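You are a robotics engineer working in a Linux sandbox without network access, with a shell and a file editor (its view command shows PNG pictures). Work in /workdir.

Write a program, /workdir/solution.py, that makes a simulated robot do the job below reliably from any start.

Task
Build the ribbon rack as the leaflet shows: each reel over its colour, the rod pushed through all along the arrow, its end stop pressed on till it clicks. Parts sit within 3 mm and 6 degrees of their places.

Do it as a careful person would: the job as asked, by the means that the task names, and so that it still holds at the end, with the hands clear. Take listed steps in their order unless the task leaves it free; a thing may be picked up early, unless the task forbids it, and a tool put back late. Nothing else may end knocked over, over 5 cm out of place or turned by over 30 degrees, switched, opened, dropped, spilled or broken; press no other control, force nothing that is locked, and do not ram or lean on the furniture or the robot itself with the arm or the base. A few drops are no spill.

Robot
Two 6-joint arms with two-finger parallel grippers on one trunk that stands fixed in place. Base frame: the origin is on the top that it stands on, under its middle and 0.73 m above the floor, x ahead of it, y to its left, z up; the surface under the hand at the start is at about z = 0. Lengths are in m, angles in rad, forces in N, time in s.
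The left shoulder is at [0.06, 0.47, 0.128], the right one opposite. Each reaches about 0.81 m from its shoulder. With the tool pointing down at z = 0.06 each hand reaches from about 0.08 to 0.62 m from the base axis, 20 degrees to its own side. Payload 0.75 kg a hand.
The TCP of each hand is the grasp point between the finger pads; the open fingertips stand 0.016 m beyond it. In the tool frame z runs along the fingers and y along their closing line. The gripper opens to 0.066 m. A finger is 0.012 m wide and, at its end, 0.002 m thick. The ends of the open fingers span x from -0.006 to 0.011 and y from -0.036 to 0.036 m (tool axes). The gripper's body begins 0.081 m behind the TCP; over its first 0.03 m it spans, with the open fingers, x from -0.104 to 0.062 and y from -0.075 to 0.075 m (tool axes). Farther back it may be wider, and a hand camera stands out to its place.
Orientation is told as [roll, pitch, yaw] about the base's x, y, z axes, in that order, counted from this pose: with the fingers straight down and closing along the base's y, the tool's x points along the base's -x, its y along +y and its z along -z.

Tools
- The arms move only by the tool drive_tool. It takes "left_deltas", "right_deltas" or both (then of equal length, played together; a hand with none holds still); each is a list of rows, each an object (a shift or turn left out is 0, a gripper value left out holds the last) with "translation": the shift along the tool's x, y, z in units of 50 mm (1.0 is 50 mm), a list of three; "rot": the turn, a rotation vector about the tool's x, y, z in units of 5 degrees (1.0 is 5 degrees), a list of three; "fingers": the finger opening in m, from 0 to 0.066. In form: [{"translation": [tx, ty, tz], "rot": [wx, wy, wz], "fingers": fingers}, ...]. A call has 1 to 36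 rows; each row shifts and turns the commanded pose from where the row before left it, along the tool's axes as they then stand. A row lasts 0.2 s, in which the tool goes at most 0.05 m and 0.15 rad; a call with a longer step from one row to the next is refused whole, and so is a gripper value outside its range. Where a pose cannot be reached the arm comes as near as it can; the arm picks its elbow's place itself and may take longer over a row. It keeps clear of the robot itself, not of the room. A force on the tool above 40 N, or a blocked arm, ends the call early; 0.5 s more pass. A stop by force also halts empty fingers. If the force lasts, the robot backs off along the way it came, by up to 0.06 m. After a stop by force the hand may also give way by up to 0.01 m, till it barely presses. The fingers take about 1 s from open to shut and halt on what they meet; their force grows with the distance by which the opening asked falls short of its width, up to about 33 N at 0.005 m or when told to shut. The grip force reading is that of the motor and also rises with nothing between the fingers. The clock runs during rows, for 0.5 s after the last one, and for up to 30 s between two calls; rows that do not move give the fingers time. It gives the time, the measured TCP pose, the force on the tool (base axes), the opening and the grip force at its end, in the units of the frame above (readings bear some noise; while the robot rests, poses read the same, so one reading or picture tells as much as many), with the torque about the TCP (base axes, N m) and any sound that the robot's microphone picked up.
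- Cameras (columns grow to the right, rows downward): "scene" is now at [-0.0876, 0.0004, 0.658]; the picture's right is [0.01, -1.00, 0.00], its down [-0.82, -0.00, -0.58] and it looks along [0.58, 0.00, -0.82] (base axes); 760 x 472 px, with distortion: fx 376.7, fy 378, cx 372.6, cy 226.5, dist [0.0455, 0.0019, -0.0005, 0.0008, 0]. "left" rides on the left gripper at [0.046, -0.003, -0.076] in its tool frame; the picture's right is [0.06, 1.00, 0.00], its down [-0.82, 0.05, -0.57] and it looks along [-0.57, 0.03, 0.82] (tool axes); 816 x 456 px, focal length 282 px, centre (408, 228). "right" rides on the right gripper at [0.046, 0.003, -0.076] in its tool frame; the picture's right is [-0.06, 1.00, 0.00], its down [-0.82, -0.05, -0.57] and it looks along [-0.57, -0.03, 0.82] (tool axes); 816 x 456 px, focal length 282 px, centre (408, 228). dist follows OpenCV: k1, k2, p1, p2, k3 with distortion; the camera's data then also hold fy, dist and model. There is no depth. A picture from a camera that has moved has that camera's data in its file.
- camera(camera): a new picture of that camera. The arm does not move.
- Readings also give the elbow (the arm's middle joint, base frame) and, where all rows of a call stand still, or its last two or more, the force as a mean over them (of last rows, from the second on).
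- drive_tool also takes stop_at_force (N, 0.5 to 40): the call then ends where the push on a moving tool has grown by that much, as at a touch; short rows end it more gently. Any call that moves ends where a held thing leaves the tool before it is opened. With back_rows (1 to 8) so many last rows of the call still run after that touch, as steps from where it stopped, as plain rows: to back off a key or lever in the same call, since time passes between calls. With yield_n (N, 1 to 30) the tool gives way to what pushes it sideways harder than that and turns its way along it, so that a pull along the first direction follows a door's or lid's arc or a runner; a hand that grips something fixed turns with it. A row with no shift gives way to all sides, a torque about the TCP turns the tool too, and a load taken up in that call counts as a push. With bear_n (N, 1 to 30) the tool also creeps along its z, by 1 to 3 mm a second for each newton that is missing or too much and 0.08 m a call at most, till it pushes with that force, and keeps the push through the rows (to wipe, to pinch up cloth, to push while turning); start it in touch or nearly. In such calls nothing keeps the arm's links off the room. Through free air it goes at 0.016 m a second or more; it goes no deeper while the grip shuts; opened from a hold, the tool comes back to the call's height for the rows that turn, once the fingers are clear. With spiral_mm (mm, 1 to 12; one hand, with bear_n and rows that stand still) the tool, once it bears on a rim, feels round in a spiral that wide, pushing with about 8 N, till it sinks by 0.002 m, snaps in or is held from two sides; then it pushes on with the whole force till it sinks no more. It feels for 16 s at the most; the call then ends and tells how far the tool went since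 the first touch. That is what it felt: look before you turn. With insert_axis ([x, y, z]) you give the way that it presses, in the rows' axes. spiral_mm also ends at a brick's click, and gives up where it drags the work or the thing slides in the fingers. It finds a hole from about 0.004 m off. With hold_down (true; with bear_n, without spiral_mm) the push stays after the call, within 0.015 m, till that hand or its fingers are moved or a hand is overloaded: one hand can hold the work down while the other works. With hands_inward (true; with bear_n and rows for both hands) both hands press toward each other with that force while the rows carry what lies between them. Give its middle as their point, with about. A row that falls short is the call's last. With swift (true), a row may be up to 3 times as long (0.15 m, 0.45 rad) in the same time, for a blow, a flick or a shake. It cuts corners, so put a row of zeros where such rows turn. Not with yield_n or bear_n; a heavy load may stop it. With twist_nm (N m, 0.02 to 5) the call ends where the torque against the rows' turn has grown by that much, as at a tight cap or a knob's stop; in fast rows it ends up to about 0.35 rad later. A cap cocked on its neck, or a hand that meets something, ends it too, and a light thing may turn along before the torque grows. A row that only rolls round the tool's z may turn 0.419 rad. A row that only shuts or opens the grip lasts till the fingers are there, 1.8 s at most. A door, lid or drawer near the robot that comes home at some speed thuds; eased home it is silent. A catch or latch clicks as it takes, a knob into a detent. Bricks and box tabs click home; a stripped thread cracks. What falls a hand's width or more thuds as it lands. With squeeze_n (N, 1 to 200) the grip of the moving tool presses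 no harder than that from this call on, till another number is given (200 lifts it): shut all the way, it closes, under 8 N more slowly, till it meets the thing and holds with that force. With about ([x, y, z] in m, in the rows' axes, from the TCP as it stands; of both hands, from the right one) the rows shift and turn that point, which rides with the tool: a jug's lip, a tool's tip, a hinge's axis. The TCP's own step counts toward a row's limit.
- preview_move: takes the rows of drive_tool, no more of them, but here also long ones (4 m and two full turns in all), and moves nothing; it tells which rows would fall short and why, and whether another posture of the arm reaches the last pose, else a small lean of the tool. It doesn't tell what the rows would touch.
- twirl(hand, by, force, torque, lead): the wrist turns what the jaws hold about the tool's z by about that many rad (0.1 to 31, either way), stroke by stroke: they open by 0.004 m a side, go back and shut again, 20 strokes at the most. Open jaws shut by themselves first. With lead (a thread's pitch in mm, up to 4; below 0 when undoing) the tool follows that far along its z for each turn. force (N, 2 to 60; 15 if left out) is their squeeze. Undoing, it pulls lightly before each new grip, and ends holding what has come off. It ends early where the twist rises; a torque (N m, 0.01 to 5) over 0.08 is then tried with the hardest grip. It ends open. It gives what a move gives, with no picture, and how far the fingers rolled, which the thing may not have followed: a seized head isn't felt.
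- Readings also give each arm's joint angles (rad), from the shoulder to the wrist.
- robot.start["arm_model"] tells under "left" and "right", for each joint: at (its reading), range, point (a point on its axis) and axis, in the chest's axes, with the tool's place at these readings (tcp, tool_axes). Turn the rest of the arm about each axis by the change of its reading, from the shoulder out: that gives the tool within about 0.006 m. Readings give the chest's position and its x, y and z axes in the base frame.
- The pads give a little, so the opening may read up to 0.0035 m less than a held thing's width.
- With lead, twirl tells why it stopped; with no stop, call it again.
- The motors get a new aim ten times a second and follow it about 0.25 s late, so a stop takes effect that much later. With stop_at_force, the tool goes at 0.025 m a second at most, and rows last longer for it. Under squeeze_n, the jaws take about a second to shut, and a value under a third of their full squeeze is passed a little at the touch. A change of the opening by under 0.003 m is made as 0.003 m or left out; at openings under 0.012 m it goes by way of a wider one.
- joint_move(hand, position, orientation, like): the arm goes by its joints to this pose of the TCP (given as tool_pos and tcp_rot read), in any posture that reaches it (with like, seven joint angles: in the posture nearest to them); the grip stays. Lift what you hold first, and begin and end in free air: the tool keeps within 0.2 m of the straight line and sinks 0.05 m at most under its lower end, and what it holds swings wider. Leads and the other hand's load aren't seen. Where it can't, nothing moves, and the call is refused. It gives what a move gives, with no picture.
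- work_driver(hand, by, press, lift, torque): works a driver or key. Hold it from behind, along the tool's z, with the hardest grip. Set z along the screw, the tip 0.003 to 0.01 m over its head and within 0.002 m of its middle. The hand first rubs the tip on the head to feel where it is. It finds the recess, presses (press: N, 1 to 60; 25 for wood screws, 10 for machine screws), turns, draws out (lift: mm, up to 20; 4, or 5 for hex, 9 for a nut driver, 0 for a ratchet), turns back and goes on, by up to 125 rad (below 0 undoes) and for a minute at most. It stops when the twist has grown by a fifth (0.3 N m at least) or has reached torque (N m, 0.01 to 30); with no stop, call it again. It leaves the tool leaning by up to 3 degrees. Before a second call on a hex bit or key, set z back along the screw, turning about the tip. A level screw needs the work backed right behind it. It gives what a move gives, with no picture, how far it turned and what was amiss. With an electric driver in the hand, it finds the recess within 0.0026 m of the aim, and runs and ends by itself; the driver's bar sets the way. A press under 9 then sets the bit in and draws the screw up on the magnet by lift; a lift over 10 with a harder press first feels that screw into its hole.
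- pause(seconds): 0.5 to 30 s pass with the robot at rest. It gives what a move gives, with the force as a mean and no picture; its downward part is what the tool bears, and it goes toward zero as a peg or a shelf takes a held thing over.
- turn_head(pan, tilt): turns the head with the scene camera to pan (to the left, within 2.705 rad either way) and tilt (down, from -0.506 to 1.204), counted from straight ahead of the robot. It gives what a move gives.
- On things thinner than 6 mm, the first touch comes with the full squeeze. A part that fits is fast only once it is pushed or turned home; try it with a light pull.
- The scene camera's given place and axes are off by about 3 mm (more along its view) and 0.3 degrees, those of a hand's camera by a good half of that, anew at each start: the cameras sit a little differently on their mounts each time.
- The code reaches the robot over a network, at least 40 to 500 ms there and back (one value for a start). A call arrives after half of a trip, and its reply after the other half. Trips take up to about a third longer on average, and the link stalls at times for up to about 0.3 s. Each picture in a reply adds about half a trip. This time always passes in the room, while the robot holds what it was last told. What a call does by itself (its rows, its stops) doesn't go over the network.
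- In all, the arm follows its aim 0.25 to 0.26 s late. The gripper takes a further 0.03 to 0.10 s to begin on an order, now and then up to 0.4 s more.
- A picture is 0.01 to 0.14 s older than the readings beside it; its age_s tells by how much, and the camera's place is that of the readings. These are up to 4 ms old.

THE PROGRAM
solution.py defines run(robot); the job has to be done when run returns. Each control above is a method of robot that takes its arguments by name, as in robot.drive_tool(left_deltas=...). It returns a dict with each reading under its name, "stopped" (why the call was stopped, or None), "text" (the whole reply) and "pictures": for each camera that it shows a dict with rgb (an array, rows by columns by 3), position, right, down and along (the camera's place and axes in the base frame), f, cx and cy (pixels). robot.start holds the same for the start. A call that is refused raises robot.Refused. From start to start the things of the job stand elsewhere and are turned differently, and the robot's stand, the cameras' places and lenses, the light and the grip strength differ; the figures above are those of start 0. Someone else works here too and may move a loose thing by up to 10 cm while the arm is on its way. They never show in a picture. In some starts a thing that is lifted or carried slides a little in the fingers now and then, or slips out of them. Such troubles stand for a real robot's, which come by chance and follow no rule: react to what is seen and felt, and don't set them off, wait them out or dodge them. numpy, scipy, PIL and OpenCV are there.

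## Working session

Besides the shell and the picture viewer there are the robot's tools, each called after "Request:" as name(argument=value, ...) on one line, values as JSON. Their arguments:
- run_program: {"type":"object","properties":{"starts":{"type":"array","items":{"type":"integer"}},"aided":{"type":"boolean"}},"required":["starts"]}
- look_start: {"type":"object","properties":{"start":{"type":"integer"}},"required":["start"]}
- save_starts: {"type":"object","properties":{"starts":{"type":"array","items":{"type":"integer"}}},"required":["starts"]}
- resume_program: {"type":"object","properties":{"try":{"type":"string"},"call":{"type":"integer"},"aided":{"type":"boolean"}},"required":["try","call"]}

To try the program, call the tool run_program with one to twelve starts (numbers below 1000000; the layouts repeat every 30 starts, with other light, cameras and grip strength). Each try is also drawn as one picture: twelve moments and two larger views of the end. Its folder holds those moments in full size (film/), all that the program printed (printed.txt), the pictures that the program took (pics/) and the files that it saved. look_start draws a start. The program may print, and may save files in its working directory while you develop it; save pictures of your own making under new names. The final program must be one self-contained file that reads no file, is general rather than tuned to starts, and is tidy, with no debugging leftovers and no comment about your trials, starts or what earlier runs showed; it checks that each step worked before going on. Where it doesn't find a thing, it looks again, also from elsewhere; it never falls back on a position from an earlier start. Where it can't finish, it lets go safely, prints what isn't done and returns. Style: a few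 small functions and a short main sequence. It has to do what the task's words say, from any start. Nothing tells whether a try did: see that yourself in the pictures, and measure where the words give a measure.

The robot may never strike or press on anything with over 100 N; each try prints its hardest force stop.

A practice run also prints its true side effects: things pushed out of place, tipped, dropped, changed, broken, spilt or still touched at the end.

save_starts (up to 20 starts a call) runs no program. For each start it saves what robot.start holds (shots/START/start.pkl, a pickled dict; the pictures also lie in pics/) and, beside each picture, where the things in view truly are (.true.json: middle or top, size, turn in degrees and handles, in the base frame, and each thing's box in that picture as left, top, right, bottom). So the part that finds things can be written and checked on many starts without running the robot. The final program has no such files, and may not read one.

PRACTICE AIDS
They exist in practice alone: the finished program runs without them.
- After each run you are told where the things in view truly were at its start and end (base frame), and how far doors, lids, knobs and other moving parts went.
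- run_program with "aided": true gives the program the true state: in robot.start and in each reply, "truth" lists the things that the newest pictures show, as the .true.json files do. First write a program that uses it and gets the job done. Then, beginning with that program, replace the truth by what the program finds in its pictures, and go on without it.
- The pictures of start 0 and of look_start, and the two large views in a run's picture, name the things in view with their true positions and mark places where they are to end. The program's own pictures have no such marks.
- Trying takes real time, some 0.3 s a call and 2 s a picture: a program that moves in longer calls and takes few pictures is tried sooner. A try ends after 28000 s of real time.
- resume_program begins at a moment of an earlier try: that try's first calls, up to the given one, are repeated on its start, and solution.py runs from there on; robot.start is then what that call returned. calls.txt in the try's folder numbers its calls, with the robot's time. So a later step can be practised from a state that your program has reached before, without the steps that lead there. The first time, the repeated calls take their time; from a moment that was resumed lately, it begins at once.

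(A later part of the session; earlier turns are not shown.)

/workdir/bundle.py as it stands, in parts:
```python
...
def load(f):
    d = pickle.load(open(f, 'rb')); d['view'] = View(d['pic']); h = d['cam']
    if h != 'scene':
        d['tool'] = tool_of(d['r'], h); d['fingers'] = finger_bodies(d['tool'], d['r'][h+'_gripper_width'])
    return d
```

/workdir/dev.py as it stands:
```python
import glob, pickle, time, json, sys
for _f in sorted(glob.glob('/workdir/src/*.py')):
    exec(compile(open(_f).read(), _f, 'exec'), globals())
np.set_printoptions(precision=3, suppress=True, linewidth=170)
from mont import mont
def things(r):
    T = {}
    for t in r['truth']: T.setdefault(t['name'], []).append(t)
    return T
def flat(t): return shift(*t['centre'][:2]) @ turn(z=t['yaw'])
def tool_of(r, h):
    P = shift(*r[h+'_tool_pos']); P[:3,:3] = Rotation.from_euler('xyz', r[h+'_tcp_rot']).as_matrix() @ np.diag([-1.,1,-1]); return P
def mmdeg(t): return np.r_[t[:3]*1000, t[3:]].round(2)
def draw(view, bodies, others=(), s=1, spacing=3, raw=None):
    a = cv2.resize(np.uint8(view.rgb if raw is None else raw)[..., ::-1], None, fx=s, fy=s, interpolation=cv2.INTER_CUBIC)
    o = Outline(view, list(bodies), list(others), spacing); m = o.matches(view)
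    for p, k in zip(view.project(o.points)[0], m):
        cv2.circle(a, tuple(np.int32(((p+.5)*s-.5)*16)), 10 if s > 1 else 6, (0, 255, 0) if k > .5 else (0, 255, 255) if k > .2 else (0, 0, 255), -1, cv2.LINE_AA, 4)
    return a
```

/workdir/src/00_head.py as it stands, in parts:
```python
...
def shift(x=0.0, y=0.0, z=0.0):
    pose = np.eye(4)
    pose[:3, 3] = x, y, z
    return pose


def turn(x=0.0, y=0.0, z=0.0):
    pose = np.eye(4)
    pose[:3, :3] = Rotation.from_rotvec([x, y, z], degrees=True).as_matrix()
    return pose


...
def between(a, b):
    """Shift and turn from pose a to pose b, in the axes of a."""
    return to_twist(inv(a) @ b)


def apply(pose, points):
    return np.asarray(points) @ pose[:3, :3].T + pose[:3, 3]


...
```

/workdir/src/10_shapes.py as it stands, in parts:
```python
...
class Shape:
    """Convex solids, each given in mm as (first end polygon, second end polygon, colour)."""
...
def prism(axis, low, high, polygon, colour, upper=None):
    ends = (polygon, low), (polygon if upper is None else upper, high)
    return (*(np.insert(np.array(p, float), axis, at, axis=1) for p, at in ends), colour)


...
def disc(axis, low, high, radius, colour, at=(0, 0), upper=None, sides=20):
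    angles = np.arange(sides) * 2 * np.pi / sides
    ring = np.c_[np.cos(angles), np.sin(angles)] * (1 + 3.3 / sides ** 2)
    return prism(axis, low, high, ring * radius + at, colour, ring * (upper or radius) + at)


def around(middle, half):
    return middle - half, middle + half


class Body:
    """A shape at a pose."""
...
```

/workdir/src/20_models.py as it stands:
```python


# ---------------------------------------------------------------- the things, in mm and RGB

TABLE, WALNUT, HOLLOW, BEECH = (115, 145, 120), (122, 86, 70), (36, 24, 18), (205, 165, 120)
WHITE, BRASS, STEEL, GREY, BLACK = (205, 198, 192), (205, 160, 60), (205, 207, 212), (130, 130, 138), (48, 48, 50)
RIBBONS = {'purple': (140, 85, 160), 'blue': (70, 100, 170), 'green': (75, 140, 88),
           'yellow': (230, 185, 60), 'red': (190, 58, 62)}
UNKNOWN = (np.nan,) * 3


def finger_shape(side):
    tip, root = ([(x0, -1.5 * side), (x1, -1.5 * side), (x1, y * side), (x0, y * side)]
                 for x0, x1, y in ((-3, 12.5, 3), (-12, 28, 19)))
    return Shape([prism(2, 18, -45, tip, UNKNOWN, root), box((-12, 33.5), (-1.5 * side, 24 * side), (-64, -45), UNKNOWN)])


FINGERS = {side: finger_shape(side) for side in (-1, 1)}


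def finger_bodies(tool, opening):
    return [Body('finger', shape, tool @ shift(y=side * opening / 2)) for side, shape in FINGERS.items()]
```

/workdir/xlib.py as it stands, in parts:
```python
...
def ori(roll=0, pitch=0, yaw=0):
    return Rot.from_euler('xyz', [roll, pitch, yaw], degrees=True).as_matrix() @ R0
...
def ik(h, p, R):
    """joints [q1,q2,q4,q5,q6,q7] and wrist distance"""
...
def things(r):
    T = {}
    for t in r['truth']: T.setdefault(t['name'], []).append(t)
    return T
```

```bash
cd /workdir; cat >> src/20_models.py <<'EOF'


DECK, ROW, PITCH, GROOVE, PEGS = 18, 18, 40, -48, ((-115, -28), (115, -28))
SLOTS = [PITCH * (i - 2.5) for i in range(6)]
CRADLES = {colour: PITCH * (2 - i) for i, colour in enumerate(RIBBONS)}


def base_shape():
    """x runs along the base to the arrow's end, y from the scale's groove to the reels."""
    face = DECK - 1, DECK + 0.02
    solids = [box((-139.5, 139.5), (-57.8, 57.8), (2, DECK), WALNUT), box((-102.2, 102.2), around(GROOVE, 1.85), face, HOLLOW),
              box((125.6, 138), around(ROW, 4.9), face, WHITE),
              prism(2, *face, [(125.6, ROW - 12), (125.6, ROW + 12), (110.2, ROW)], WHITE)]
    solids += [box(around(x, 6.2), around(ROW, 23.3), face, HOLLOW) for x in SLOTS]
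    solids += [box(around(x, 11.9), around(ROW + side, 2.9), (DECK, DECK + 5.7), RIBBONS[colour])
               for colour, x in CRADLES.items() for side in (-19, 19)]
    for at in PEGS:
        solids += [disc(2, DECK, DECK + 4, 6.4, BRASS, at, sides=12), disc(2, DECK, DECK + 18, 2.75, BRASS, at, sides=8)]
    return Shape(solids)


BASE = base_shape()
EOF
cat > t5.py <<'EOF'
from bundle import *
import xlib
R0=None
cs=[(0,0)]+[(ax,k) for ax in range(3) for k in (1,2,3,4,5,6,7,8,6,4,2,0,-2,-4,0)]
pose=None; out=[]
for i,(ax,k) in enumerate(cs):
    d=load('runs/007_start25/s%03d.pkl'%(i+5)); t=things(d)['rack base'][0]; W=flat(t)
    b=Body('base',BASE,W if pose is None else pose)
    sh,n,tw=fit(d['view'],[b],d['fingers'],d['tool'],[.006]*3+[3]*3,wide=pose is None); pose=b.pose
    true=inv(b.pose)@d['tool']; read=inv(W)@d['tool']
    c=np.array([.02,.02,.08]); c[ax]+=k*.001
    qc=xlib.ik('right',apply(W,c),xlib.ori(0,0,t['yaw']+90))[0]; q=np.delete(d['r']['right_joint angles'],2); q2=xlib.ik('right',d['tool'][:3,3],d['tool'][:3,:3])[0]
    if i==0: t0=true; r0=read; qc0=qc
    print(ax,'%2d'%k,'dq',((q-qc)*1000).round(0).astype(int),'qc',((qc-qc0)*1000).round(0).astype(int),'read',((read[:3,3]-r0[:3,3])*1000).round(1),'true-read',((true[:3,3]-t0[:3,3]-read[:3,3]+r0[:3,3])*1000).round(1),(between(t0,true)-between(r0,read))[3:].round(1))
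EOF
python3 t5.py
```

```text
0  0 dq [  0  -1 -13  -2  10   2] qc [0 0 0 0 0 0] read [0. 0. 0.] true-read [0. 0. 0.] [-0. -0.  0.]
0  1 dq [  1   2 -14  -2  11   2] qc [-1 -4  7  0 -3 -1] read [ 0.1 -0.1 -1.3] true-read [ 0. -0. -0.] [ 0. -0.  0.]
0  2 dq [  2   6 -12  -2   9   3] qc [-2 -8 14  0 -6 -2] read [ 1.6 -0.7 -4.5] true-read [0.2 0.  0.1] [0. 0. 0.]
0  3 dq [  3  10 -10  -2   9   4] qc [ -2 -11  20   0  -9  -2] read [ 2.8 -1.2 -6.9] true-read [ 0.1 -0.1  0.1] [-0.  -0.   0.1]
0  4 dq [  4  14 -12  -2  10   3] qc [ -3 -15  27   0 -12  -3] read [ 3.9 -1.9 -8.4] true-read [ 0.1 -0.1  0.1] [-0.   0.   0.1]
0  5 dq [  4  18 -15  -2  11   3] qc [ -4 -19  34   0 -15  -4] read [ 4.5 -1.8 -9.5] true-read [0.2 0.1 0.2] [0.  0.  0.1]
0  6 dq [  5  21 -18  -2  12   3] qc [ -5 -23  40   0 -18  -5] read [  5.   -2.1 -10.6] true-read [ 0.  -0.1  0.3] [-0.  -0.   0.1]
0  7 dq [  6  25 -16  -2  10   4] qc [ -6 -26  47   0 -21  -6] read [  5.8  -2.5 -12.6] true-read [ 0.2 -0.1  0.4] [ 0.  -0.   0.1]
0  8 dq [  7  27 -17  -2  10   5] qc [ -6 -30  53   0 -23  -6] read [  6.3  -2.8 -13.7] true-read [ 0.  -0.   0.3] [-0.  -0.   0.1]
0  6 dq [ 3 19 -4 -2  4  3] qc [ -5 -23  40   0 -18  -5] read [  6.4  -2.7 -13.6] true-read [-0.  -0.   0.2] [-0.  -0.   0.1]
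0  4 dq [ 2 12  2 -2  1  2] qc [ -3 -15  27   0 -12  -3] read [  5.6  -2.  -11.4] true-read [ 0.1 -0.1  0.1] [-0.   0.   0.1]
0  2 dq [ 0  2  2 -2  4  0] qc [-2 -8 14  0 -6 -2] read [ 3.6 -1.1 -6.7] true-read [0.3 0.1 0.2] [ 0.  -0.   0.1]
0  0 dq [-2  1  1 -2  3 -1] qc [0 0 0 0 0 0] read [ 1.9 -0.2 -5.5] true-read [ 0.1 -0.1  0.2] [-0.   0.   0.1]
0 -2 dq [-1  1  1 -2  2 -2] qc [  2   8 -14   0   6   2] read [-0.1  0.4 -5.8] true-read [-0.1  0.1  0.3] [ 0. -0.  0.]
0 -4 dq [-3  0  3 -2  2 -4] qc [  3  16 -28   0  12   3] read [-1.5  0.2 -5.7] true-read [ 0.  -0.1  0.1] [ 0.1 -0.   0. ]
0  0 dq [  1  16 -13  -2   7   0] qc [0 0 0 0 0 0] read [-0.1 -0.7 -9.6] true-read [ 0.  -0.1  0.2] [ 0.  -0.   0.1]
1  1 dq [ 3 14 -7 -2  6  1] qc [-2  2 -3  0  1 -2] read [ 0.1 -0.8 -9.9] true-read [-0.1 -0.1  0.2] [0.  0.  0.1]
1  2 dq [ 5 12 -3 -2  5  3] qc [-3  4 -6  0  3 -3] read [ 0.3 -0.7 -9.9] true-read [-0.  -0.1  0.1] [ 0.  -0.   0.1]
1  3 dq [ 6 10  0 -2  3  5] qc [ -5   5 -10   0   4  -5] read [ 0.2 -0.7 -9.8] true-read [-0.  -0.1  0.2] [ 0.  -0.   0.1]
1  4 dq [ 5  8  2 -2  2  5] qc [ -7   7 -13   0   6  -7] read [ 0.4  0.3 -9.9] true-read [ 0.2 -0.1  0.2] [ 0.  -0.   0.1]
1  5 dq [ 3  7 -1 -2  1  3] qc [ -9   9 -16   0   7  -9] read [ 0.5  2.2 -8.1] true-read [0.  0.1 0.1] [0. 0. 0.]
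1  6 dq [ 4  5  2 -2  2  3] qc [-10  11 -19   0   9 -10] read [ 0.7  3.2 -8. ] true-read [ 0.  -0.1  0.2] [-0. -0.  0.]
1  7 dq [ 5  5 -2 -2  4  4] qc [-12  13 -23   0  10 -12] read [-0.5  4.2 -6.2] true-read [-0.1  0.1  0.4] [0. 0. 0.]
1  8 dq [ 3  3 -1 -2  4  3] qc [-14  15 -26   0  11 -14] read [ 0.4  6.  -6. ] true-read [-0.1 -0.1  0.2] [0. 0. 0.]
1  6 dq [ 0  7 -9 -2  7  0] qc [-10  11 -19   0   9 -10] read [ 0.3  6.2 -5.9] true-read [ 0.  -0.1  0.1] [-0.   0.1  0. ]
1  4 dq [ -2  10 -16  -2  10  -2] qc [ -7   7 -13   0   6  -7] read [ 0.2  5.2 -6.3] true-read [ 0.2 -0.1  0.1] [ 0. -0.  0.]
1  2 dq [ -3  14 -20  -2  13  -4] qc [-3  4 -6  0  3 -3] read [-0.   3.9 -6.6] true-read [ 0.2 -0.   0.2] [ 0. -0.  0.]
1  0 dq [ -2  18 -18  -2  12  -3] qc [0 0 0 0 0 0] read [ 0.2  1.3 -9.2] true-read [ 0.1 -0.   0.2] [0.  0.  0.1]
1 -2 dq [ -3  21 -17  -2  11  -4] qc [ 3 -4  6  0 -3  3] read [  0.3  -0.8 -11. ] true-read [0.2 0.  0.3] [ 0.  -0.   0.1]
1 -4 dq [ -2  25 -15  -2  11  -3] qc [ 7 -7 12  0 -5  7] read [  0.8  -3.  -13.4] true-read [ 0.1 -0.1  0.2] [ 0.  -0.   0.1]
1  0 dq [ 3 18 -3 -2  3  2] qc [0 0 0 0 0 0] read [  0.9  -3.  -13.1] true-read [-0.  -0.1  0.3] [0.  0.  0.1]
2  1 dq [ 3 18  0 -2  3  2] qc [ 0 -1 -2  0  3  0] read [  0.8  -2.8 -12.6] true-read [0.1 0.1 0.4] [ 0.  -0.   0.1]
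2  2 dq [ 3 17  1 -2  3  2] qc [ 0 -1 -4  0  6  0] read [  1.2  -3.  -12.2] true-read [0.1 0.1 0.3] [ 0.  -0.   0.1]
2  3 dq [ 3 18  1 -2  2  2] qc [ 0 -2 -7  0  9  0] read [  1.4  -2.9 -12.2] true-read [0.1 0.2 0.3] [0.  0.  0.1]
2  4 dq [ 3 18  1 -2  3  2] qc [ 0 -3 -9  0 11  0] read [  1.3  -2.8 -10.7] true-read [ 0.1 -0.   0.3] [ 0.  -0.   0.1]
2  5 dq [ 3 19 -1 -2  3  2] qc [  0  -3 -11   0  14   0] read [ 1.  -2.6 -8.9] true-read [-0.   0.1  0.4] [ 0.1 -0.1  0. ]
2  6 dq [ 3 19 -4 -2  5  2] qc [  0  -4 -13   0  17   0] read [ 0.3 -2.2 -7.4] true-read [0.1 0.  0.3] [0. 0. 0.]
2  7 dq [ 3 19 -4 -2  6  2] qc [  0  -4 -16   0  20   0] read [ 0.6 -2.3 -6.5] true-read [ 0.  -0.2  0.3] [ 0.  -0.   0.1]
2  8 dq [ 3 20 -9 -2  6  2] qc [  0  -5 -18   0  23   0] read [ 0.1 -2.  -4.8] true-read [ 0.2 -0.   0.1] [ 0. -0.  0.]
2  6 dq [  3  18 -13  -2  14   2] qc [  0  -4 -13   0  17   0] read [-0.1 -2.  -4.4] true-read [ 0.  -0.   0.3] [ 0. -0.  0.]
2  4 dq [  3  17 -18  -2  13   2] qc [ 0 -3 -9  0 11  0] read [-1.1 -1.4 -4.6] true-read [-0.1  0.1  0.1] [ 0. -0.  0.]
2  2 dq [  3  16 -17  -2  10   2] qc [ 0 -1 -4  0  6  0] read [-1.2 -1.7 -6.3] true-read [0.2 0.  0.1] [ 0.1 -0.   0. ]
2  0 dq [  3  15 -18  -2  10   2] qc [0 0 0 0 0 0] read [-1.3 -1.2 -7.2] true-read [ 0.2 -0.1  0.1] [ 0.  -0.   0.1]
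2 -2 dq [  3  13 -21  -2  14   2] qc [ 0  1  4  0 -6  0] read [-1.5 -1.1 -7.6] true-read [ 0.2 -0.   0.1] [0.  0.  0.1]
2 -4 dq [  3  12 -21  -2  13   2] qc [  0   3   9   0 -11   0] read [-1.7 -1.2 -8.9] true-read [0.1 0.1 0.2] [0.1 0.  0.1]
2  0 dq [  3  15 -11  -2   3   2] qc [0 0 0 0 0 0] read [-1.2 -1.4 -9.1] true-read [0.  0.1 0.1] [0.1 0.  0.1]
```

```bash
cd /workdir; cat > src/40_arm.py <<'EOF'


# ---------------------------------------------------------------- the arms

DOWN = turn(y=180)
JOINT_LIMITS = np.array([(-170, 170), (-88, 78), (14, 163), (-170, 170), (12, 123), (-171, 171)])
JOINT_SETS = [np.flatnonzero([n >> k & 1 for k in range(6)]) for n in range(1, 64)]


class Trouble(Exception):
    """A step did not work out."""


class Arm:
    """One arm: its kinematics, the pose last commanded (aim) and what it knows of its joints' friction."""

    def __init__(self, robot, side, state):
        self.robot, self.side, self.state = robot, side, state
        model = robot.start['arm_model'][side]
        points = np.array([model['point'][i] for i in (1, 3, 5)] + [model['tcp']])
        self.shoulder = points[0] + robot.start['chest position']
        self.links = norm(np.diff(points, axis=0), axis=1)
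        self.sign = 1 if side == 'left' else -1
        self.aim = self.reading
        self.play = np.array([0.4, 1.2, 1.0, 0.4, 0.55, 0.4])
        self.lag = {1: -self.play / 2, -1: self.play / 2}
        self.way = np.ones(6)

    @property
    def reading(self):
        pose = shift(*self.state[self.side + '_tool_pos'])
        pose[:3, :3] = Rotation.from_euler('xyz', self.state[self.side + '_tcp_rot']).as_matrix()
        return pose @ DOWN

    @property
    def joints(self):
        angles = np.degrees(np.delete(self.state[self.side + '_joint angles'], 2))
        return angles * [-self.sign, 1, 1, -self.sign, 1, -self.sign] + [0, 11.3, -11.3, 0, 0, 0]

    @property
    def opening(self):
        return self.state[self.side + '_gripper_width']

    def forward(self, q):
        upper, fore, hand = self.links
        return (shift(*self.shoulder) @ turn(z=q[0]) @ turn(y=q[1]) @ shift(z=upper) @ turn(y=q[2]) @ shift(z=fore)
                @ turn(z=q[3]) @ turn(y=q[4]) @ turn(z=q[5]) @ shift(z=hand))

    def inverse(self, pose):
        upper, fore, hand = self.links
        x, y, z = wrist = pose[:3, 3] - hand * pose[:3, 2] - self.shoulder
        elbow = np.arccos(np.clip((wrist @ wrist - upper ** 2 - fore ** 2) / (2 * upper * fore), -1, 1))
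        lean = np.arctan2(np.hypot(x, y), z) - np.arctan2(fore * np.sin(elbow), upper + fore * np.cos(elbow))
        q = np.degrees([np.arctan2(y, x), lean, elbow])
        rest = inv(turn(z=q[0]) @ turn(y=q[1] + q[2])) @ pose
        return np.r_[q, Rotation.from_matrix(rest[:3, :3]).as_euler('ZYZ', degrees=True)]

    def room(self, pose):
        """Degrees left to the nearest end of a joint; below zero the pose is out of reach."""
        q = self.inverse(pose)
        return min((q - JOINT_LIMITS[:, 0]).min(), (JOINT_LIMITS[:, 1] - q).min())

    def rows(self, poses):
        steps = [between(a, b) for a, b in zip([self.aim] + poses, poses)]
        return [{'translation': (s[:3] / 0.05).tolist(), 'rot': (s[3:] / 5).tolist()} for s in steps]

    def play_out(self, poses, **options):
        """Commands these poses, one a row."""
        before = self.joints
        for first in range(0, len(poses), 36):
            part = poses[first:first + 36]
            reply = self.robot.drive_tool(**{self.side + '_deltas': self.rows(part)}, **options)
            self.state.update(reply)
            self.aim = part[-1]
            if reply['stopped'] or 'out of reach' in reply['text']:
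                self.aim = self.reading
                raise Trouble(f"the {self.side} arm was stopped: {reply['stopped'] or 'out of reach'}")
        self.note_lag(before)

    def note_lag(self, before):
        moved, lag = self.joints - before, self.joints - self.inverse(self.aim)
        for j in np.flatnonzero(abs(moved) > 0.1):
            way = int(np.sign(moved[j]))
            if way != self.way[j] and abs(moved[j]) < 1:
                self.play[j] = np.clip(way * (self.lag[-way][j] - lag[j]), 0.15, 2)
            self.way[j], self.lag[way][j], self.lag[-way][j] = way, lag[j], lag[j] + way * self.play[j]

    def line(self, start, goal, pace):
        """Poses on a straight line; the tool turns the way round that the joints allow."""
        first, last = self.inverse(start), self.inverse(goal)
        swing = max(norm(between(start, goal)[3:]), abs(last[5] - first[5]) + abs(last[0] - first[0]))
        count = int(max(norm(goal[:3, 3] - start[:3, 3]) / pace, swing / 6)) + 1
        poses = []
        for part in np.arange(1, count + 1) / count:
            pose = self.forward(first + part * (last - first))
            pose[:3, 3] = start[:3, 3] + part * (goal[:3, 3] - start[:3, 3])
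            poses.append(pose)
        return poses

    def command(self, *goals, pace=0.03):
        poses = [self.aim]
        for goal in goals:
            if self.room(goal) < -6:
                raise Trouble(f'the {self.side} arm cannot reach {goal[:3, 3].round(3)}')
            poses += self.line(poses[-1], goal, pace)
        self.play_out(poses[1:])

    def step_joints(self, step):
        """Turns single joints by small angles, taking up the play that friction gives them."""
        aim, now = self.inverse(self.aim), self.joints
        for j in np.flatnonzero(step):
            aim[j] = now[j] + step[j] - self.lag[int(np.sign(step[j]))][j]
        self.command(self.forward(aim), pace=0.012)
        for j in np.flatnonzero((step != 0) & (abs(self.joints - now) <= 0.1)):
            self.lag[int(np.sign(step[j]))][j] = self.joints[j] - aim[j]

    def rates(self, about):
        q = self.joints
        here = self.forward(q) @ about
        return np.array([between(here, self.forward(q + 0.01 * unit) @ about) for unit in np.eye(6)]).T / 0.01

    def settle(self, goal, about, within, tries=14):
        """Brings the reading to the goal with as few joints as will do; the misses count in a frame on the tool."""
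        for attempt in range(tries + 1):
            miss = between(self.reading @ about, goal @ about) / within
            if abs(miss).max() < 1 or attempt == tries:
                return attempt, abs(miss).max() < 1
            rates, choices = self.rates(about) / np.array(within)[:, None], []
            for joints in JOINT_SETS:
                used = rates[:, joints]
                step = np.zeros(6)
                step[joints] = np.linalg.solve(used.T @ used + 0.1 * np.eye(len(joints)), used.T @ miss)
                scatter = np.where(step * self.way < 0, 0.05 + 0.1 * self.play, 0.05) * (step != 0)
                choices.append((np.sum(np.square(miss - rates @ step)) + np.sum(np.square(rates * scatter)), step))
            self.step_joints(min(choices, key=lambda choice: choice[0])[1])

    def grip(self, opening, **options):
        self.state.update(self.robot.drive_tool(**{self.side + '_deltas': [{'fingers': opening}]}, **options))
EOF
cat >> dev.py <<'EOF'
def snap(robot, state, cam, name):
    c = robot.camera(camera=cam)
    pickle.dump({'pic': c['pictures'][cam], 'truth': c.get('truth'), 'r': {k: v for k, v in state.items() if k not in ('pictures',)}, 'cam': cam}, open('%s.pkl' % name, 'wb'))
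    return c
def P(xyz, yaw=0, pitch=0, roll=0): return shift(*xyz) @ turn(z=yaw) @ turn(y=pitch) @ turn(x=roll) @ DOWN
EOF
cat > solution.py <<'EOF'
import sys; sys.path.insert(0,'/workdir')
from dev import *
def run(robot):
    st = dict(robot.start); L, R = Arm(robot, 'left', st), Arm(robot, 'right', st)
    T = things(robot.start); c = lambda n, i=0: np.array(T[n][i]['centre'])
    print(L.links, L.joints - L.inverse(L.reading), R.joints - R.inverse(R.reading))
    for a, y in ((L, .3), (R, -.3)):
        g = P([.3, y, .22])
        st.update(robot.joint_move(hand=a.side, position=[.3, y, .22], orientation=[0, 0, 0])); a.aim = g
        print(st['time'], mmdeg(between(g, a.reading)), a.joints - a.inverse(g))
    rng = np.random.default_rng(0)
    W = flat(T['rack base'][0]); yaw = T['rack base'][0]['yaw']+90
    about = shift(z=0.05)
    for a, xs in ((R, (.1, .02, -.02)), (L, (-.1, -.06, -.02))):
        for x in xs:
            g = P(apply(W, [x, .018, .075]), yaw, -15)
            a.command(shift(z=.05) @ g, g)
            print(a.side, x, 'room', a.room(g).round(), mmdeg(between(g, a.reading)))
            for k in range(3):
                g2 = shift(*rng.normal(size=3)*.0015) @ g
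                n = a.settle(g2, about, np.array([.25*MM, .2*MM, 1*MM, .7, .7, .3]))
                print('  ', n, mmdeg(between(g2@about, a.reading@about)), a.play.round(2), a.lag[1].round(2))
            p0 = a.reading
            st.update(robot.pause(seconds=3)); print('   creep', mmdeg(between(p0@about, a.reading@about)))
            p0 = a.reading
            a.step_joints(np.array([0, .45, 0, 0, 0, 0])); print('   J2', mmdeg(between(p0@about, a.reading@about)))
        a.command(shift(z=.1) @ g, P([.3, .3*a.sign, .22]))
    n = 0
    def views(a, name, centre, yaw0, lst):
        nonlocal n
        for d, yw, pit in lst:
            g = P(centre + apply(turn(z=yaw0), d), yaw0+yw, pit)
            if a.room(g) < 0: print('skip', name, d); continue
            up = a.aim.copy(); up[2, 3] = max(up[2, 3], .12); up2 = g.copy(); up2[2, 3] = max(g[2, 3], .12)
            a.command(up, up2, g); snap(robot, st, a.side, '%s%02d' % (name, n)); n += 1
    views(L, 'div', c('divider', 5), T['divider'][0]['yaw']+90, [([.02, .1, .12], 0, 0), ([.01, 0, .07], 0, 0), ([-.04, 0, .06], 0, -25), ([0, -.045, .02], 90, -25), ([0, -.04, .06], 90, 0), ([0, -.03, .07], 50, 0), ([.0, .2, .07], 0, 0)])
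    views(L, 'reel', c('green ribbon reel'), T['green ribbon reel'][0]['yaw'], [([.03, .1, .12], 0, 0), ([.01, 0, .07], 0, 0), ([-.03, 0.05, .06], 0, -20), ([0, -.045, .02], 90, -15), ([0, -.04, .06], 90, 0), ([0, -.03, .07], 50, 0)])
    views(L, 'scale', c('brass inch scale'), T['brass inch scale'][0]['yaw']+90, [([.02, 0, .1], 0, 0), ([-.03, 0, .06], 0, -25), ([0, .02, .06], -90, 0), ([0, .03, .08], -50, 0)])
    L.command(P([.3, .3, .22]))
    views(R, 'rod', c('reel rod'), T['reel rod'][0]['yaw'], [([.05, 0, .13], 0, 0), ([.02, .07, .05], 0, 0), ([.02, -.07, .06], 0, 0), ([.06, 0, .04], 0, 0), ([.05, 0, .04], 90, 0), ([.05, -0.02, .04], 90, -25), ([.0, .1, .04], 90, 0), ([.05, 0, .04], -90, 0), ([0, 0, .06], -90, 0)])
    views(R, 'bar', c('guide bar'), T['guide bar'][0]['yaw'], [([.03, 0, .12], -90, 0), ([.0, .02, .05], 0, 0), ([.12, 0, .04], 0, 0), ([-.1, 0, .04], 0, 0), ([0, -.03, .1], -90, 0)])
    R.command(P([.3, -.3, .22]))
EOF
```

```text
(no output)
```

Request:
run_program(starts=[25], aided=true)

```text
start 25: the program crashed; ended at 289 s after 250 calls; force stops 0; side effects: none; picture: runs/008_start25/film.png
truly, at the start (base frame, m): rack base middle [0.383, -0.038, 0.021], turned -105.0 degrees; divider middle [0.207, 0.35, 0.037], turned -118.0 degrees; divider middle [0.186, 0.311, 0.037], turned -118.0 degrees; divider middle [0.166, 0.272, 0.037], turned -118.0 degrees; divider middle [0.145, 0.233, 0.037], turned -118.0 degrees; divider middle [0.124, 0.195, 0.037], turned -118.0 degrees; divider middle [0.104, 0.156, 0.037], turned -118.0 degrees; red ribbon reel middle [0.33, 0.229, 0.034], turned 2.0 degrees; yellow ribbon reel middle [0.325, 0.394, 0.034], turned 2.0 degrees; green ribbon reel middle [0.332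, 0.174, 0.034], turned 2.0 degrees; blue ribbon reel middle [0.328, 0.284, 0.034], turned 2.0 degrees; purple ribbon reel middle [0.327, 0.339, 0.034], turned 2.0 degrees; reel rod middle [0.258, -0.401, 0.025], turned -1.0 degrees; guide bar middle [0.458, -0.476, 0.005], turned 26.0 degrees; brass inch scale middle [0.231, -0.007, 0.019], turned -64.0 degrees; black end stop middle [0.309, -0.4, 0.016], turned 179.0 degrees
truly, at the end (base frame, m): rack base middle [0.383, -0.038, 0.021], turned -105.0 degrees; divider middle [0.207, 0.35, 0.037], turned -118.0 degrees; divider middle [0.186, 0.311, 0.037], turned -118.0 degrees; divider middle [0.166, 0.272, 0.037], turned -118.0 degrees; divider middle [0.145, 0.233, 0.037], turned -118.0 degrees; divider middle [0.124, 0.195, 0.037], turned -118.0 degrees; divider middle [0.104, 0.156, 0.037], turned -118.0 degrees; red ribbon reel middle [0.33, 0.229, 0.034], turned 2.0 degrees; yellow ribbon reel middle [0.325, 0.394, 0.034], turned 2.0 degrees; green ribbon reel middle [0.332, 0.174, 0.034], turned 2.0 degrees; blue ribbon reel middle [0.328, 0.284, 0.034], turned 2.0 degrees; purple ribbon reel middle [0.327, 0.339, 0.034], turned 2.0 degrees; reel rod middle [0.258, -0.401, 0.025], turned -1.0 degrees; guide bar middle [0.458, -0.476, 0.005], turned 26.0 degrees; brass inch scale middle [0.231, -0.007, 0.019], turned -64.0 degrees; black end stop middle [0.309, -0.4, 0.016], turned 179.0 degrees
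 -0.73  0.63 -0.18 -0.21] [0.4  1.68 0.15 0.68 0.15 0.18] [-0.16  0.74  0.27 -0.23  0.16 -0.21]
   (14, np.False_) [-0.59 -0.5   0.63  1.14 -0.07  0.18] [0.4  1.68 0.15 0.24 0.21 0.15] [-0.16  0.65  0.51  0.05 -0.37 -0.01]
   creep [ 0.08 -0.18  0.5  -0.   -0.   -0.  ]
   J2 [ 0.62 -1.74  3.46  0.6  -0.06 -0.11]
left -0.1 room 32.0 [ 0.17  0.71  2.44 -0.14  0.68 -0.1 ]
   (14, np.False_) [-0.96  1.62 -0.44 -0.6   0.91 -0.32] [0.4  1.2  0.15 0.15 0.15 0.15] [-0.36  0.94  0.21 -0.03  0.09 -0.04]
   (14, np.False_) [-1.48 -0.08  0.08 -0.51  1.08  0.02] [0.4  1.2  0.15 0.15 0.15 0.15] [-0.36  0.65  0.4  -0.12 -0.33 -0.02]
   (14, np.False_) [-1.24 -1.71  1.87 -0.5   0.68 -0.37] [0.4  1.2  0.15 0.15 0.64 0.23] [-0.36  0.85  0.38 -0.18 -0.89 -0.18]
   creep [ 0.57  0.14  0.47 -0.06 -0.    0.  ]
   J2 [ 0.75  0.7   0.28 -0.11  0.23  0.  ]
left -0.06 room 26.0 [ 1.71  0.2   1.72 -0.17  0.91  0.01]
   (14, np.False_) [ 0.55  0.99  0.53 -0.8   1.31  0.02] [0.4  0.25 0.15 0.21 0.4  0.15] [-0.32  0.73  0.25 -0.17  0.07 -0.09]
   (14, np.False_) [-0.14 -0.93  0.43 -0.28  0.5  -0.21] [0.4  0.25 0.15 0.37 0.15 0.15] [-0.32  0.84  0.04 -0.11 -0.14 -0.13]
   (14, np.False_) [-1.08 -0.6  -0.66  0.16 -0.93 -0.26] [0.4  1.77 0.15 0.56 0.15 0.15] [-0.32  0.34 -0.37 -0.24  0.29  0.04]
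   creep [ 0.16  0.31 -0.88 -0.   -0.   -0.  ]
   J2 [ 6.16  2.62 10.64 -0.87  1.03  0.17]
left -0.02 room 18.0 [ 1.71  0.38  5.34 -0.48  0.68  0.13]
   (7, np.True_) [ 0.1   0.08 -1.   -0.23  0.1   0.01] [0.4  0.52 0.2  0.25 0.15 0.21] [-0.37  1.4   1.06 -0.27 -0.7  -0.05]
   (14, np.False_) [-0.18  1.08  0.48 -0.35 -0.93  0.17] [0.4  1.02 0.15 0.42 0.15 0.32] [-0.37  0.92  0.31 -0.37 -0.17  0.2 ]
   (14, np.False_) [-0.94 -0.94  1.45  0.66 -0.13  0.12] [0.4  0.15 0.15 0.19 0.15 0.16] [-0.37  1.34  0.28 -0.22 -0.14  0.16]
   creep [ 0.04 -0.25 -0.01  0.03  0.    0.11]
   J2 [ 0.72  0.17 -0.58 -0.08  0.11 -0.5 ]
Traceback (most recent call last):
  File "solution.py", line 27, in run
    a.command(shift(z=.1) @ g, P([.3, .3*a.sign, .22]))
    ~~~~~~~~~^^^^^^^^^^^^^^^^^^^^^^^^^^^^^^^^^^^^^^^^^^
  File "/workdir/src/40_arm.py", line 104, in command
    raise Trouble(f'the {self.side} arm cannot reach {goal[:3, 3].round(3)}')
dev.Trouble: the left arm cannot reach [ 0.406 -0.023  0.175]
```

```bash
cd /workdir; head -22 runs/008_start25/printed.txt | cut -c1-150
```

```text
[0.306 0.3   0.2  ] [-0.014  0.18  -0.24  -0.068  0.106 -0.027] [-0.006  0.04   0.078 -0.018  0.067 -0.041]
1.8 [-0.5  -1.8   5.3  -0.69  0.97  0.12] [-0.244  1.246 -0.126 -0.     0.165 -0.015]
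3.5 [-1.    1.    5.    0.69  1.09 -0.29] [-0.049  1.203 -0.213  0.115  0.294 -0.335]
right 0.1 room 47.0 [ 1.23 -0.64  2.05  0.52  0.5  -0.21]
   (14, np.False_) [ 0.12 -0.05 -1.84 -0.43 -0.01 -0.1 ] [0.4  1.1  0.15 0.24 0.27 0.15] [-0.04  0.25  0.53  0.04 -0.25 -0.61]
   (14, np.False_) [-0.71  1.62  0.68 -1.12 -0.7  -0.11] [0.4  1.1  0.15 0.15 0.36 0.17] [-0.04  0.02  0.37 -0.03 -0.67 -0.04]
   (14, np.False_) [ 0.33 -0.05 -0.88 -1.59 -0.81  0.05] [0.4  1.1  0.15 0.15 0.24 0.15] [-0.04  0.02  0.31 -0.09 -0.4  -0.05]
   creep [ 0.36 -0.48  0.12  0.13  0.11  0.06]
   J2 [ 1.75 -1.1   4.    0.4   0.18 -0.6 ]
right 0.02 room 32.0 [ 3.02 -0.94  2.61  0.45  0.39 -0.27]
   (14, np.False_) [-0.68  0.41 -0.11  1.12  0.27 -0.32] [0.4  0.98 0.15 0.15 0.15 0.22] [ 0.06  0.33  0.37 -0.07 -0.33 -0.08]
   (14, np.False_) [-0.28 -1.09 -0.02  2.18  0.5  -0.22] [0.4  0.98 0.15 0.17 0.15 0.6 ] [-0.04  0.62  0.31 -0.06  0.01 -0.3 ]
   (14, np.False_) [ 1.18  0.43 -0.15  0.25 -0.3   0.29] [0.4  1.75 0.15 0.15 0.15 0.32] [-0.04  0.14  0.5   0.23 -0.45 -0.29]
   creep [-0.04  0.07 -0.61  0.    0.    0.  ]
   J2 [ 1.6  -1.36  5.19  0.6   0.11 -0.11]
right -0.02 room 23.0 [ 0.08 -1.59  3.7   0.61  0.22  0.12]
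   (10, np.True_) [-0.05  0.01  0.69  0.09  0.22 -0.1 ] [0.4  1.68 0.15 0.29 0.15 0.33] [-0.16  0.71  0.56 -0.33 -0.25 -0.17]
   (2, np.True_) [-0.05  0.13 -0.73  0.63 -0.18 -0.21] [0.4  1.68 0.15 0.68 0.15 0.18] [-0.16  0.74  0.27 -0.23  0.16 -0.21]
   (14, np.False_) [-0.59 -0.5   0.63  1.14 -0.07  0.18] [0.4  1.68 0.15 0.24 0.21 0.15] [-0.16  0.65  0.51  0.05 -0.37 -0.01]
   creep [ 0.08 -0.18  0.5  -0.   -0.   -0.  ]
   J2 [ 0.62 -1.74  3.46  0.6  -0.06 -0.11]
left -0.1 room 32.0 [ 0.17  0.71  2.44 -0.14  0.68 -0.1 ]
```

```bash
cd /workdir; cat > solution.py <<'EOF'
import sys; sys.path.insert(0,'/workdir')
from dev import *
def run(robot):
    st = dict(robot.start); L, R = Arm(robot, 'left', st), Arm(robot, 'right', st)
    for a, y in ((L, .3), (R, -.3)):
        g = P([.3, y, .22])
        st.update(robot.joint_move(hand=a.side, position=[.3, y, .22], orientation=[0, 0, 0])); a.aim = g
    a = R; g = P([.40, -.06, .09], -15, -15)
    a.command(shift(z=.05) @ g, g)
    q0 = a.inverse(g); out = open('log.txt', 'w')
    for j, s in ((4, .1), (3, .1), (0, .1), (2, .2), (1, .25), (5, .1)):
        for k in (1,2,3,4,5,6,7,8,9,10,9,8,7,6,5,4,3,2,1,0,0,0):
            q = q0.copy(); q[j] += k*s
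            a.play_out([a.forward(q)])
            print(j, '%5.2f' % (k*s), (a.joints-q0).round(2), st['right_contact_force'], st['time'], file=out)
EOF
```

```text
(no output)
```

Request:
run_program(starts=[25])

```text
start 25: the program ran to its end; ended at 142 s after 135 calls; force stops 0; side effects: none; picture: runs/009_start25/film.png
truly, at the start (base frame, m): rack base middle [0.383, -0.038, 0.021], turned -105.0 degrees; divider middle [0.207, 0.35, 0.037], turned -118.0 degrees; divider middle [0.186, 0.311, 0.037], turned -118.0 degrees; divider middle [0.166, 0.272, 0.037], turned -118.0 degrees; divider middle [0.145, 0.233, 0.037], turned -118.0 degrees; divider middle [0.124, 0.195, 0.037], turned -118.0 degrees; divider middle [0.104, 0.156, 0.037], turned -118.0 degrees; red ribbon reel middle [0.33, 0.229, 0.034], turned 2.0 degrees; yellow ribbon reel middle [0.325, 0.394, 0.034], turned 2.0 degrees; green ribbon reel middle [0.332, 0.174, 0.034], turned 2.0 degrees; blue ribbon reel middle [0.328, 0.284, 0.034], turned 2.0 degrees; purple ribbon reel middle [0.327, 0.339, 0.034], turned 2.0 degrees; reel rod middle [0.258, -0.401, 0.025], turned -1.0 degrees; guide bar middle [0.458, -0.476, 0.005], turned 26.0 degrees; brass inch scale middle [0.231, -0.007, 0.019], turned -64.0 degrees; black end stop middle [0.309, -0.4, 0.016], turned 179.0 degrees
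truly, at the end (base frame, m): rack base middle [0.383, -0.038, 0.021], turned -105.0 degrees; divider middle [0.207, 0.35, 0.037], turned -118.0 degrees; divider middle [0.186, 0.311, 0.037], turned -118.0 degrees; divider middle [0.166, 0.272, 0.037], turned -118.0 degrees; divider middle [0.145, 0.233, 0.037], turned -118.0 degrees; divider middle [0.124, 0.195, 0.037], turned -118.0 degrees; divider middle [0.104, 0.156, 0.037], turned -118.0 degrees; red ribbon reel middle [0.33, 0.229, 0.034], turned 2.0 degrees; yellow ribbon reel middle [0.325, 0.394, 0.034], turned 2.0 degrees; green ribbon reel middle [0.332, 0.174, 0.034], turned 2.0 degrees; blue ribbon reel middle [0.328, 0.284, 0.034], turned 2.0 degrees; purple ribbon reel middle [0.327, 0.339, 0.034], turned 2.0 degrees; reel rod middle [0.258, -0.401, 0.025], turned -1.0 degrees; guide bar middle [0.458, -0.476, 0.005], turned 26.0 degrees; brass inch scale middle [0.231, -0.007, 0.019], turned -64.0 degrees; black end stop middle [0.309, -0.4, 0.016], turned 179.0 degrees
```

```bash
cd /workdir; python3 - <<'EOF'
import re
L=open('runs/009_start25/log.txt').read().split('\n')
rows=[[float(x) for x in re.findall(r'-?\d+\.?\d*',l)] for l in L if l]
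for b in range(6):
    R=rows[b*22:b*22+22]; j=int(R[0][0])
    print('joint',j,'cmd  ',' '.join('%5.2f'%r[1] for r in R))
    for k in range(6):
        v=[r[2+k] for r in R]
        if k==j or max(v)-min(v)>0.1: print('     ',k,'*' if k==j else ' ','   ',' '.join('%5.2f'%x for x in v))
EOF
```

```text
joint 4 cmd    0.10  0.20  0.30  0.40  0.50  0.60  0.70  0.80  0.90  1.00  0.90  0.80  0.70  0.60  0.50  0.40  0.30  0.20  0.10  0.00  0.00  0.00
      0       -0.31 -0.31 -0.19 -0.19 -0.19 -0.19 -0.19 -0.19 -0.19 -0.08 -0.08 -0.08 -0.08 -0.08 -0.08 -0.08 -0.08 -0.08 -0.08 -0.08 -0.08 -0.08
      1        0.67  0.67  0.73  0.73  0.73  0.73  0.73  0.73  0.73  0.73  0.73  0.84  0.84  0.84  0.84  0.84  0.84  0.84  0.84  0.84  0.84  0.84
      2       -0.27 -0.21 -0.21  0.02  0.02  0.02  0.13  0.13  0.13  0.13  0.13  0.13  0.13  0.19  0.19  0.19  0.13  0.19  0.19  0.19  0.19  0.19
      3        0.49  0.37  0.37  0.37  0.37  0.37  0.37  0.37  0.20  0.20  0.20  0.20  0.20  0.20  0.20  0.20  0.20  0.20  0.20  0.20  0.20  0.20
      4 *      0.25  0.53  0.53  0.53  0.53  0.53  0.53  0.53  0.99  0.99  0.99  0.99  0.82  0.82  0.82  0.82  0.42  0.42  0.30  0.30  0.30  0.30
      5       -0.43 -0.37 -0.37 -0.26 -0.26 -0.26 -0.26 -0.26 -0.26 -0.26 -0.26 -0.03 -0.03 -0.03 -0.03 -0.03 -0.14 -0.14 -0.03 -0.03 -0.03 -0.03
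joint 3 cmd    0.10  0.20  0.30  0.40  0.50  0.60  0.70  0.80  0.90  1.00  0.90  0.80  0.70  0.60  0.50  0.40  0.30  0.20  0.10  0.00  0.00  0.00
      1        0.84  0.84  0.84  0.84  0.84  0.96  0.96  0.96  0.96  0.96  0.96  0.96  0.96  0.96  0.96  0.96  0.96  0.96  0.96  0.96  0.96  0.96
      2        0.19  0.19  0.19  0.30  0.19  0.19  0.30  0.30  0.30  0.30  0.30  0.42  0.42  0.42  0.30  0.30  0.30  0.30  0.30  0.53  0.59  0.59
      3 *      0.20  0.20  0.20  0.37  0.37  0.37  0.89  0.89  0.89  0.89  0.89  0.89  0.89  0.89  0.72  0.72  0.72  0.72  0.60  0.32  0.32  0.32
      4        0.30  0.25  0.25  0.25  0.25  0.25 -0.10 -0.15 -0.15 -0.15 -0.15 -0.15 -0.15 -0.15  0.25  0.25  0.25  0.25  0.25 -0.38 -0.50 -0.50
joint 0 cmd    0.10  0.20  0.30  0.40  0.50  0.60  0.70  0.80  0.90  1.00  0.90  0.80  0.70  0.60  0.50  0.40  0.30  0.20  0.10  0.00  0.00  0.00
      0 *     -0.08 -0.02  0.10  0.21  0.38  0.61  0.61  0.73  0.78  0.90  0.90  0.90  0.90  0.78  0.73  0.61  0.61  0.50  0.38  0.32  0.32  0.32
      1        0.96  0.96  0.96  0.96  0.96  0.96  0.96  1.07  1.07  1.07  1.07  1.07  1.07  1.07  1.07  1.07  1.07  1.07  1.07  1.07  1.07  1.07
      2        0.59  0.59  0.59  0.59  0.53  0.30  0.30  0.30  0.19  0.19  0.19  0.19  0.19  0.19  0.19  0.30  0.30  0.30  0.30  0.30  0.42  0.42
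      3        0.32  0.32  0.32  0.32  0.09 -0.03 -0.03 -0.03 -0.03 -0.03 -0.03 -0.03 -0.03 -0.03 -0.03 -0.03 -0.03 -0.03 -0.03 -0.03 -0.03 -0.03
      4       -0.50 -0.50 -0.38 -0.38  0.02  0.25  0.25  0.25  0.25  0.25  0.25  0.25  0.25  0.25  0.13  0.02  0.02  0.02  0.02  0.02  0.02  0.02
joint 2 cmd    0.20  0.40  0.60  0.80  1.00  1.20  1.40  1.60  1.80  2.00  1.80  1.60  1.40  1.20  1.00  0.80  0.60  0.40  0.20  0.00  0.00  0.00
      0        0.10  0.10  0.10  0.10  0.10  0.10  0.10 -0.02 -0.02 -0.02 -0.02 -0.02 -0.02 -0.02 -0.02 -0.02 -0.02 -0.02 -0.02 -0.02 -0.02 -0.02
      1        0.96  0.96  0.96  0.96  0.96  0.96  1.07  1.07  0.96  1.07  1.07  1.07  1.07  1.07  1.07  1.07  1.07  1.07  1.07  1.07  1.07  1.07
      2 *      0.42  0.53  0.82  0.93  0.99  0.99  1.39  1.91  1.91  1.91  1.91  1.91  1.79  1.62  1.62  1.34  1.34  1.34  0.93  0.71  0.71  0.71
      3        0.20  0.20  0.20  0.32  0.20  0.32  0.32  0.32  0.32  0.32  0.32  0.32  0.32  0.37  0.09  0.09  0.20  0.20  0.20  0.09  0.09  0.09
      4       -0.10 -0.10 -0.15  0.30  0.02  0.02  0.02 -0.27  0.02  0.13  0.13  0.13  0.25  0.13  0.13  0.25  0.13  0.02  0.02 -0.10 -0.10 -0.10
      5       -0.26 -0.26 -0.26 -0.14 -0.14 -0.14 -0.14 -0.14 -0.26 -0.26 -0.26 -0.26 -0.26 -0.26 -0.37 -0.26 -0.26 -0.26 -0.26 -0.26 -0.26 -0.26
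joint 1 cmd    0.25  0.50  0.75  1.00  1.25  1.50  1.75  2.00  2.25  2.50  2.25  2.00  1.75  1.50  1.25  1.00  0.75  0.50  0.25  0.00  0.00  0.00
      1 *      1.07  1.07  1.07  1.07  1.53  1.76  1.76  2.16  2.56  2.68  2.85  2.85  2.85  2.85  2.85  2.85  2.74  2.74  2.68  2.16  2.16  2.05
      2        0.71  0.71  0.71  0.71  0.71  0.71  0.71  0.71  0.71  0.71  0.53  0.53  0.53  0.53  0.53  0.42  0.42  0.30  0.30  0.30  0.30  0.30
      3        0.09  0.09  0.09  0.09 -0.03 -0.03 -0.03  0.20 -0.03 -0.03 -0.03 -0.03  0.20  0.20  0.20  0.20  0.20  0.09  0.09  0.09  0.09  0.09
      4       -0.15 -0.27 -0.27 -0.27 -0.15 -0.15 -0.15 -0.27 -0.10 -0.15  0.25  0.25  0.25  0.25  0.25  0.25  0.25  0.25  0.25  0.13  0.13  0.13
      5       -0.14 -0.14 -0.14 -0.14 -0.14 -0.14 -0.14 -0.03 -0.03 -0.03 -0.03 -0.03 -0.03 -0.03 -0.03 -0.03 -0.03 -0.03 -0.03 -0.03 -0.03 -0.03
joint 5 cmd    0.10  0.20  0.30  0.40  0.50  0.60  0.70  0.80  0.90  1.00  0.90  0.80  0.70  0.60  0.50  0.40  0.30  0.20  0.10  0.00  0.00  0.00
      1        2.05  2.05  1.93  1.93  1.93  1.93  1.88  1.88  1.88  1.76  1.76  1.76  1.76  1.65  1.65  1.65  1.65  1.65  1.53  1.53  1.53  1.53
      2        0.30  0.30  0.30  0.30  0.30  0.30  0.30  0.30  0.30  0.30  0.30  0.42  0.42  0.42  0.42  0.42  0.42  0.42  0.42  0.42  0.53  0.53
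      3        0.09  0.09  0.09  0.09  0.20  0.20  0.20  0.20  0.20  0.20  0.20  0.20  0.20  0.20  0.20  0.20  0.20  0.20  0.20  0.20  0.20  0.09
      4        0.13  0.13  0.13  0.13  0.13  0.13  0.13  0.13  0.13 -0.10 -0.10 -0.10 -0.10 -0.10 -0.10 -0.10 -0.10 -0.10 -0.15 -0.15 -0.15 -0.15
      5 *     -0.03 -0.03 -0.03 -0.03  0.26  0.26  0.26  0.26  0.26  0.66  0.66  0.66  0.66  0.66  0.66  0.66  0.43  0.43  0.37  0.37  0.37  0.37
```

```bash
cd /workdir; cat > solution.py <<'EOF'
import sys; sys.path.insert(0,'/workdir')
from dev import *
def run(robot):
    st = dict(robot.start); L, R = Arm(robot, 'left', st), Arm(robot, 'right', st)
    for a, y in ((L, .3), (R, -.3)):
        g = P([.3, y, .22])
        st.update(robot.joint_move(hand=a.side, position=[.3, y, .22], orientation=[0, 0, 0])); a.aim = g
    a = R; g = P([.40, -.06, .09], -15, -15)
    a.command(shift(z=.05) @ g, g)
    log = []
    def rec(tag):
        log.append(dict(tag=tag, aim=a.aim.copy(), qc=a.inverse(a.aim), q=a.joints, read=a.reading, F=st['right_contact_force'], M=st['right_torque'], t=st['time'], J=a.rates(np.eye(4))))
    rec('arr')
    for i in range(4): st.update(robot.pause(seconds=1)); rec('pause')
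    for i in range(4): a.play_out([a.aim]*3); rec('zero')
    q0 = a.inverse(g)
    for j, s in ((3, .1), (4, .1)):
        for k in (1,2,3,4,5,6,7,8,9,10,9,8,7,6,5,4,3,2,1,0):
            q = q0.copy(); q[j] += k*s
            a.play_out([a.forward(q)]); st.update(robot.pause(seconds=1)); rec('j%d %d' % (j, k))
    for ax in (0, 1, 2):
        for k in (1,2,3,4,5,6,7,8,9,10,9,8,7,6,5,4,3,2,1,0):
            d = np.zeros(3); d[ax] = k*.0003
            a.play_out([g @ shift(*d)]); st.update(robot.pause(seconds=1)); rec('t%d %d' % (ax, k))
    pickle.dump(log, open('log.pkl', 'wb'))
EOF
cat > t6.py <<'EOF'
from dev import *
log=pickle.load(open(sys.argv[1],'rb'))
q0=log[0]['qc']
for l in log:
    R=l['read'][:3,:3]; J=l['J'].copy(); J[:3]*=180/np.pi
    tau=J.T@np.r_[R.T@l['F'],R.T@l['M']]
    f=lambda v:' '.join('%5.2f'%x for x in v)
    print('%-6s'%l['tag'],'cmd',f(l['qc']-q0),'| q',f(l['q']-q0),'| tau',f(tau), '|', ' '.join('%5.1f'%x for x in mmdeg(between(log[0]['aim'],l['read']))[:3]))
EOF
```

```text
(no output)
```

Request:
run_program(starts=[25])

```text
start 25: the program ran to its end; ended at 305 s after 211 calls; force stops 0; side effects: none; picture: runs/010_start25/film.png
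truly, at the start (base frame, m): rack base middle [0.383, -0.038, 0.021], turned -105.0 degrees; divider middle [0.207, 0.35, 0.037], turned -118.0 degrees; divider middle [0.186, 0.311, 0.037], turned -118.0 degrees; divider middle [0.166, 0.272, 0.037], turned -118.0 degrees; divider middle [0.145, 0.233, 0.037], turned -118.0 degrees; divider middle [0.124, 0.195, 0.037], turned -118.0 degrees; divider middle [0.104, 0.156, 0.037], turned -118.0 degrees; red ribbon reel middle [0.33, 0.229, 0.034], turned 2.0 degrees; yellow ribbon reel middle [0.325, 0.394, 0.034], turned 2.0 degrees; green ribbon reel middle [0.332, 0.174, 0.034], turned 2.0 degrees; blue ribbon reel middle [0.328, 0.284, 0.034], turned 2.0 degrees; purple ribbon reel middle [0.327, 0.339, 0.034], turned 2.0 degrees; reel rod middle [0.258, -0.401, 0.025], turned -1.0 degrees; guide bar middle [0.458, -0.476, 0.005], turned 26.0 degrees; brass inch scale middle [0.231, -0.007, 0.019], turned -64.0 degrees; black end stop middle [0.309, -0.4, 0.016], turned 179.0 degrees
truly, at the end (base frame, m): rack base middle [0.383, -0.038, 0.021], turned -105.0 degrees; divider middle [0.207, 0.35, 0.037], turned -118.0 degrees; divider middle [0.186, 0.311, 0.037], turned -118.0 degrees; divider middle [0.166, 0.272, 0.037], turned -118.0 degrees; divider middle [0.145, 0.233, 0.037], turned -118.0 degrees; divider middle [0.124, 0.195, 0.037], turned -118.0 degrees; divider middle [0.104, 0.156, 0.037], turned -118.0 degrees; red ribbon reel middle [0.33, 0.229, 0.034], turned 2.0 degrees; yellow ribbon reel middle [0.325, 0.394, 0.034], turned 2.0 degrees; green ribbon reel middle [0.332, 0.174, 0.034], turned 2.0 degrees; blue ribbon reel middle [0.328, 0.284, 0.034], turned 2.0 degrees; purple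 ribbon reel middle [0.327, 0.339, 0.034], turned 2.0 degrees; reel rod middle [0.258, -0.401, 0.025], turned -1.0 degrees; guide bar middle [0.458, -0.476, 0.005], turned 26.0 degrees; brass inch scale middle [0.231, -0.007, 0.019], turned -64.0 degrees; black end stop middle [0.309, -0.4, 0.016], turned 179.0 degrees
```

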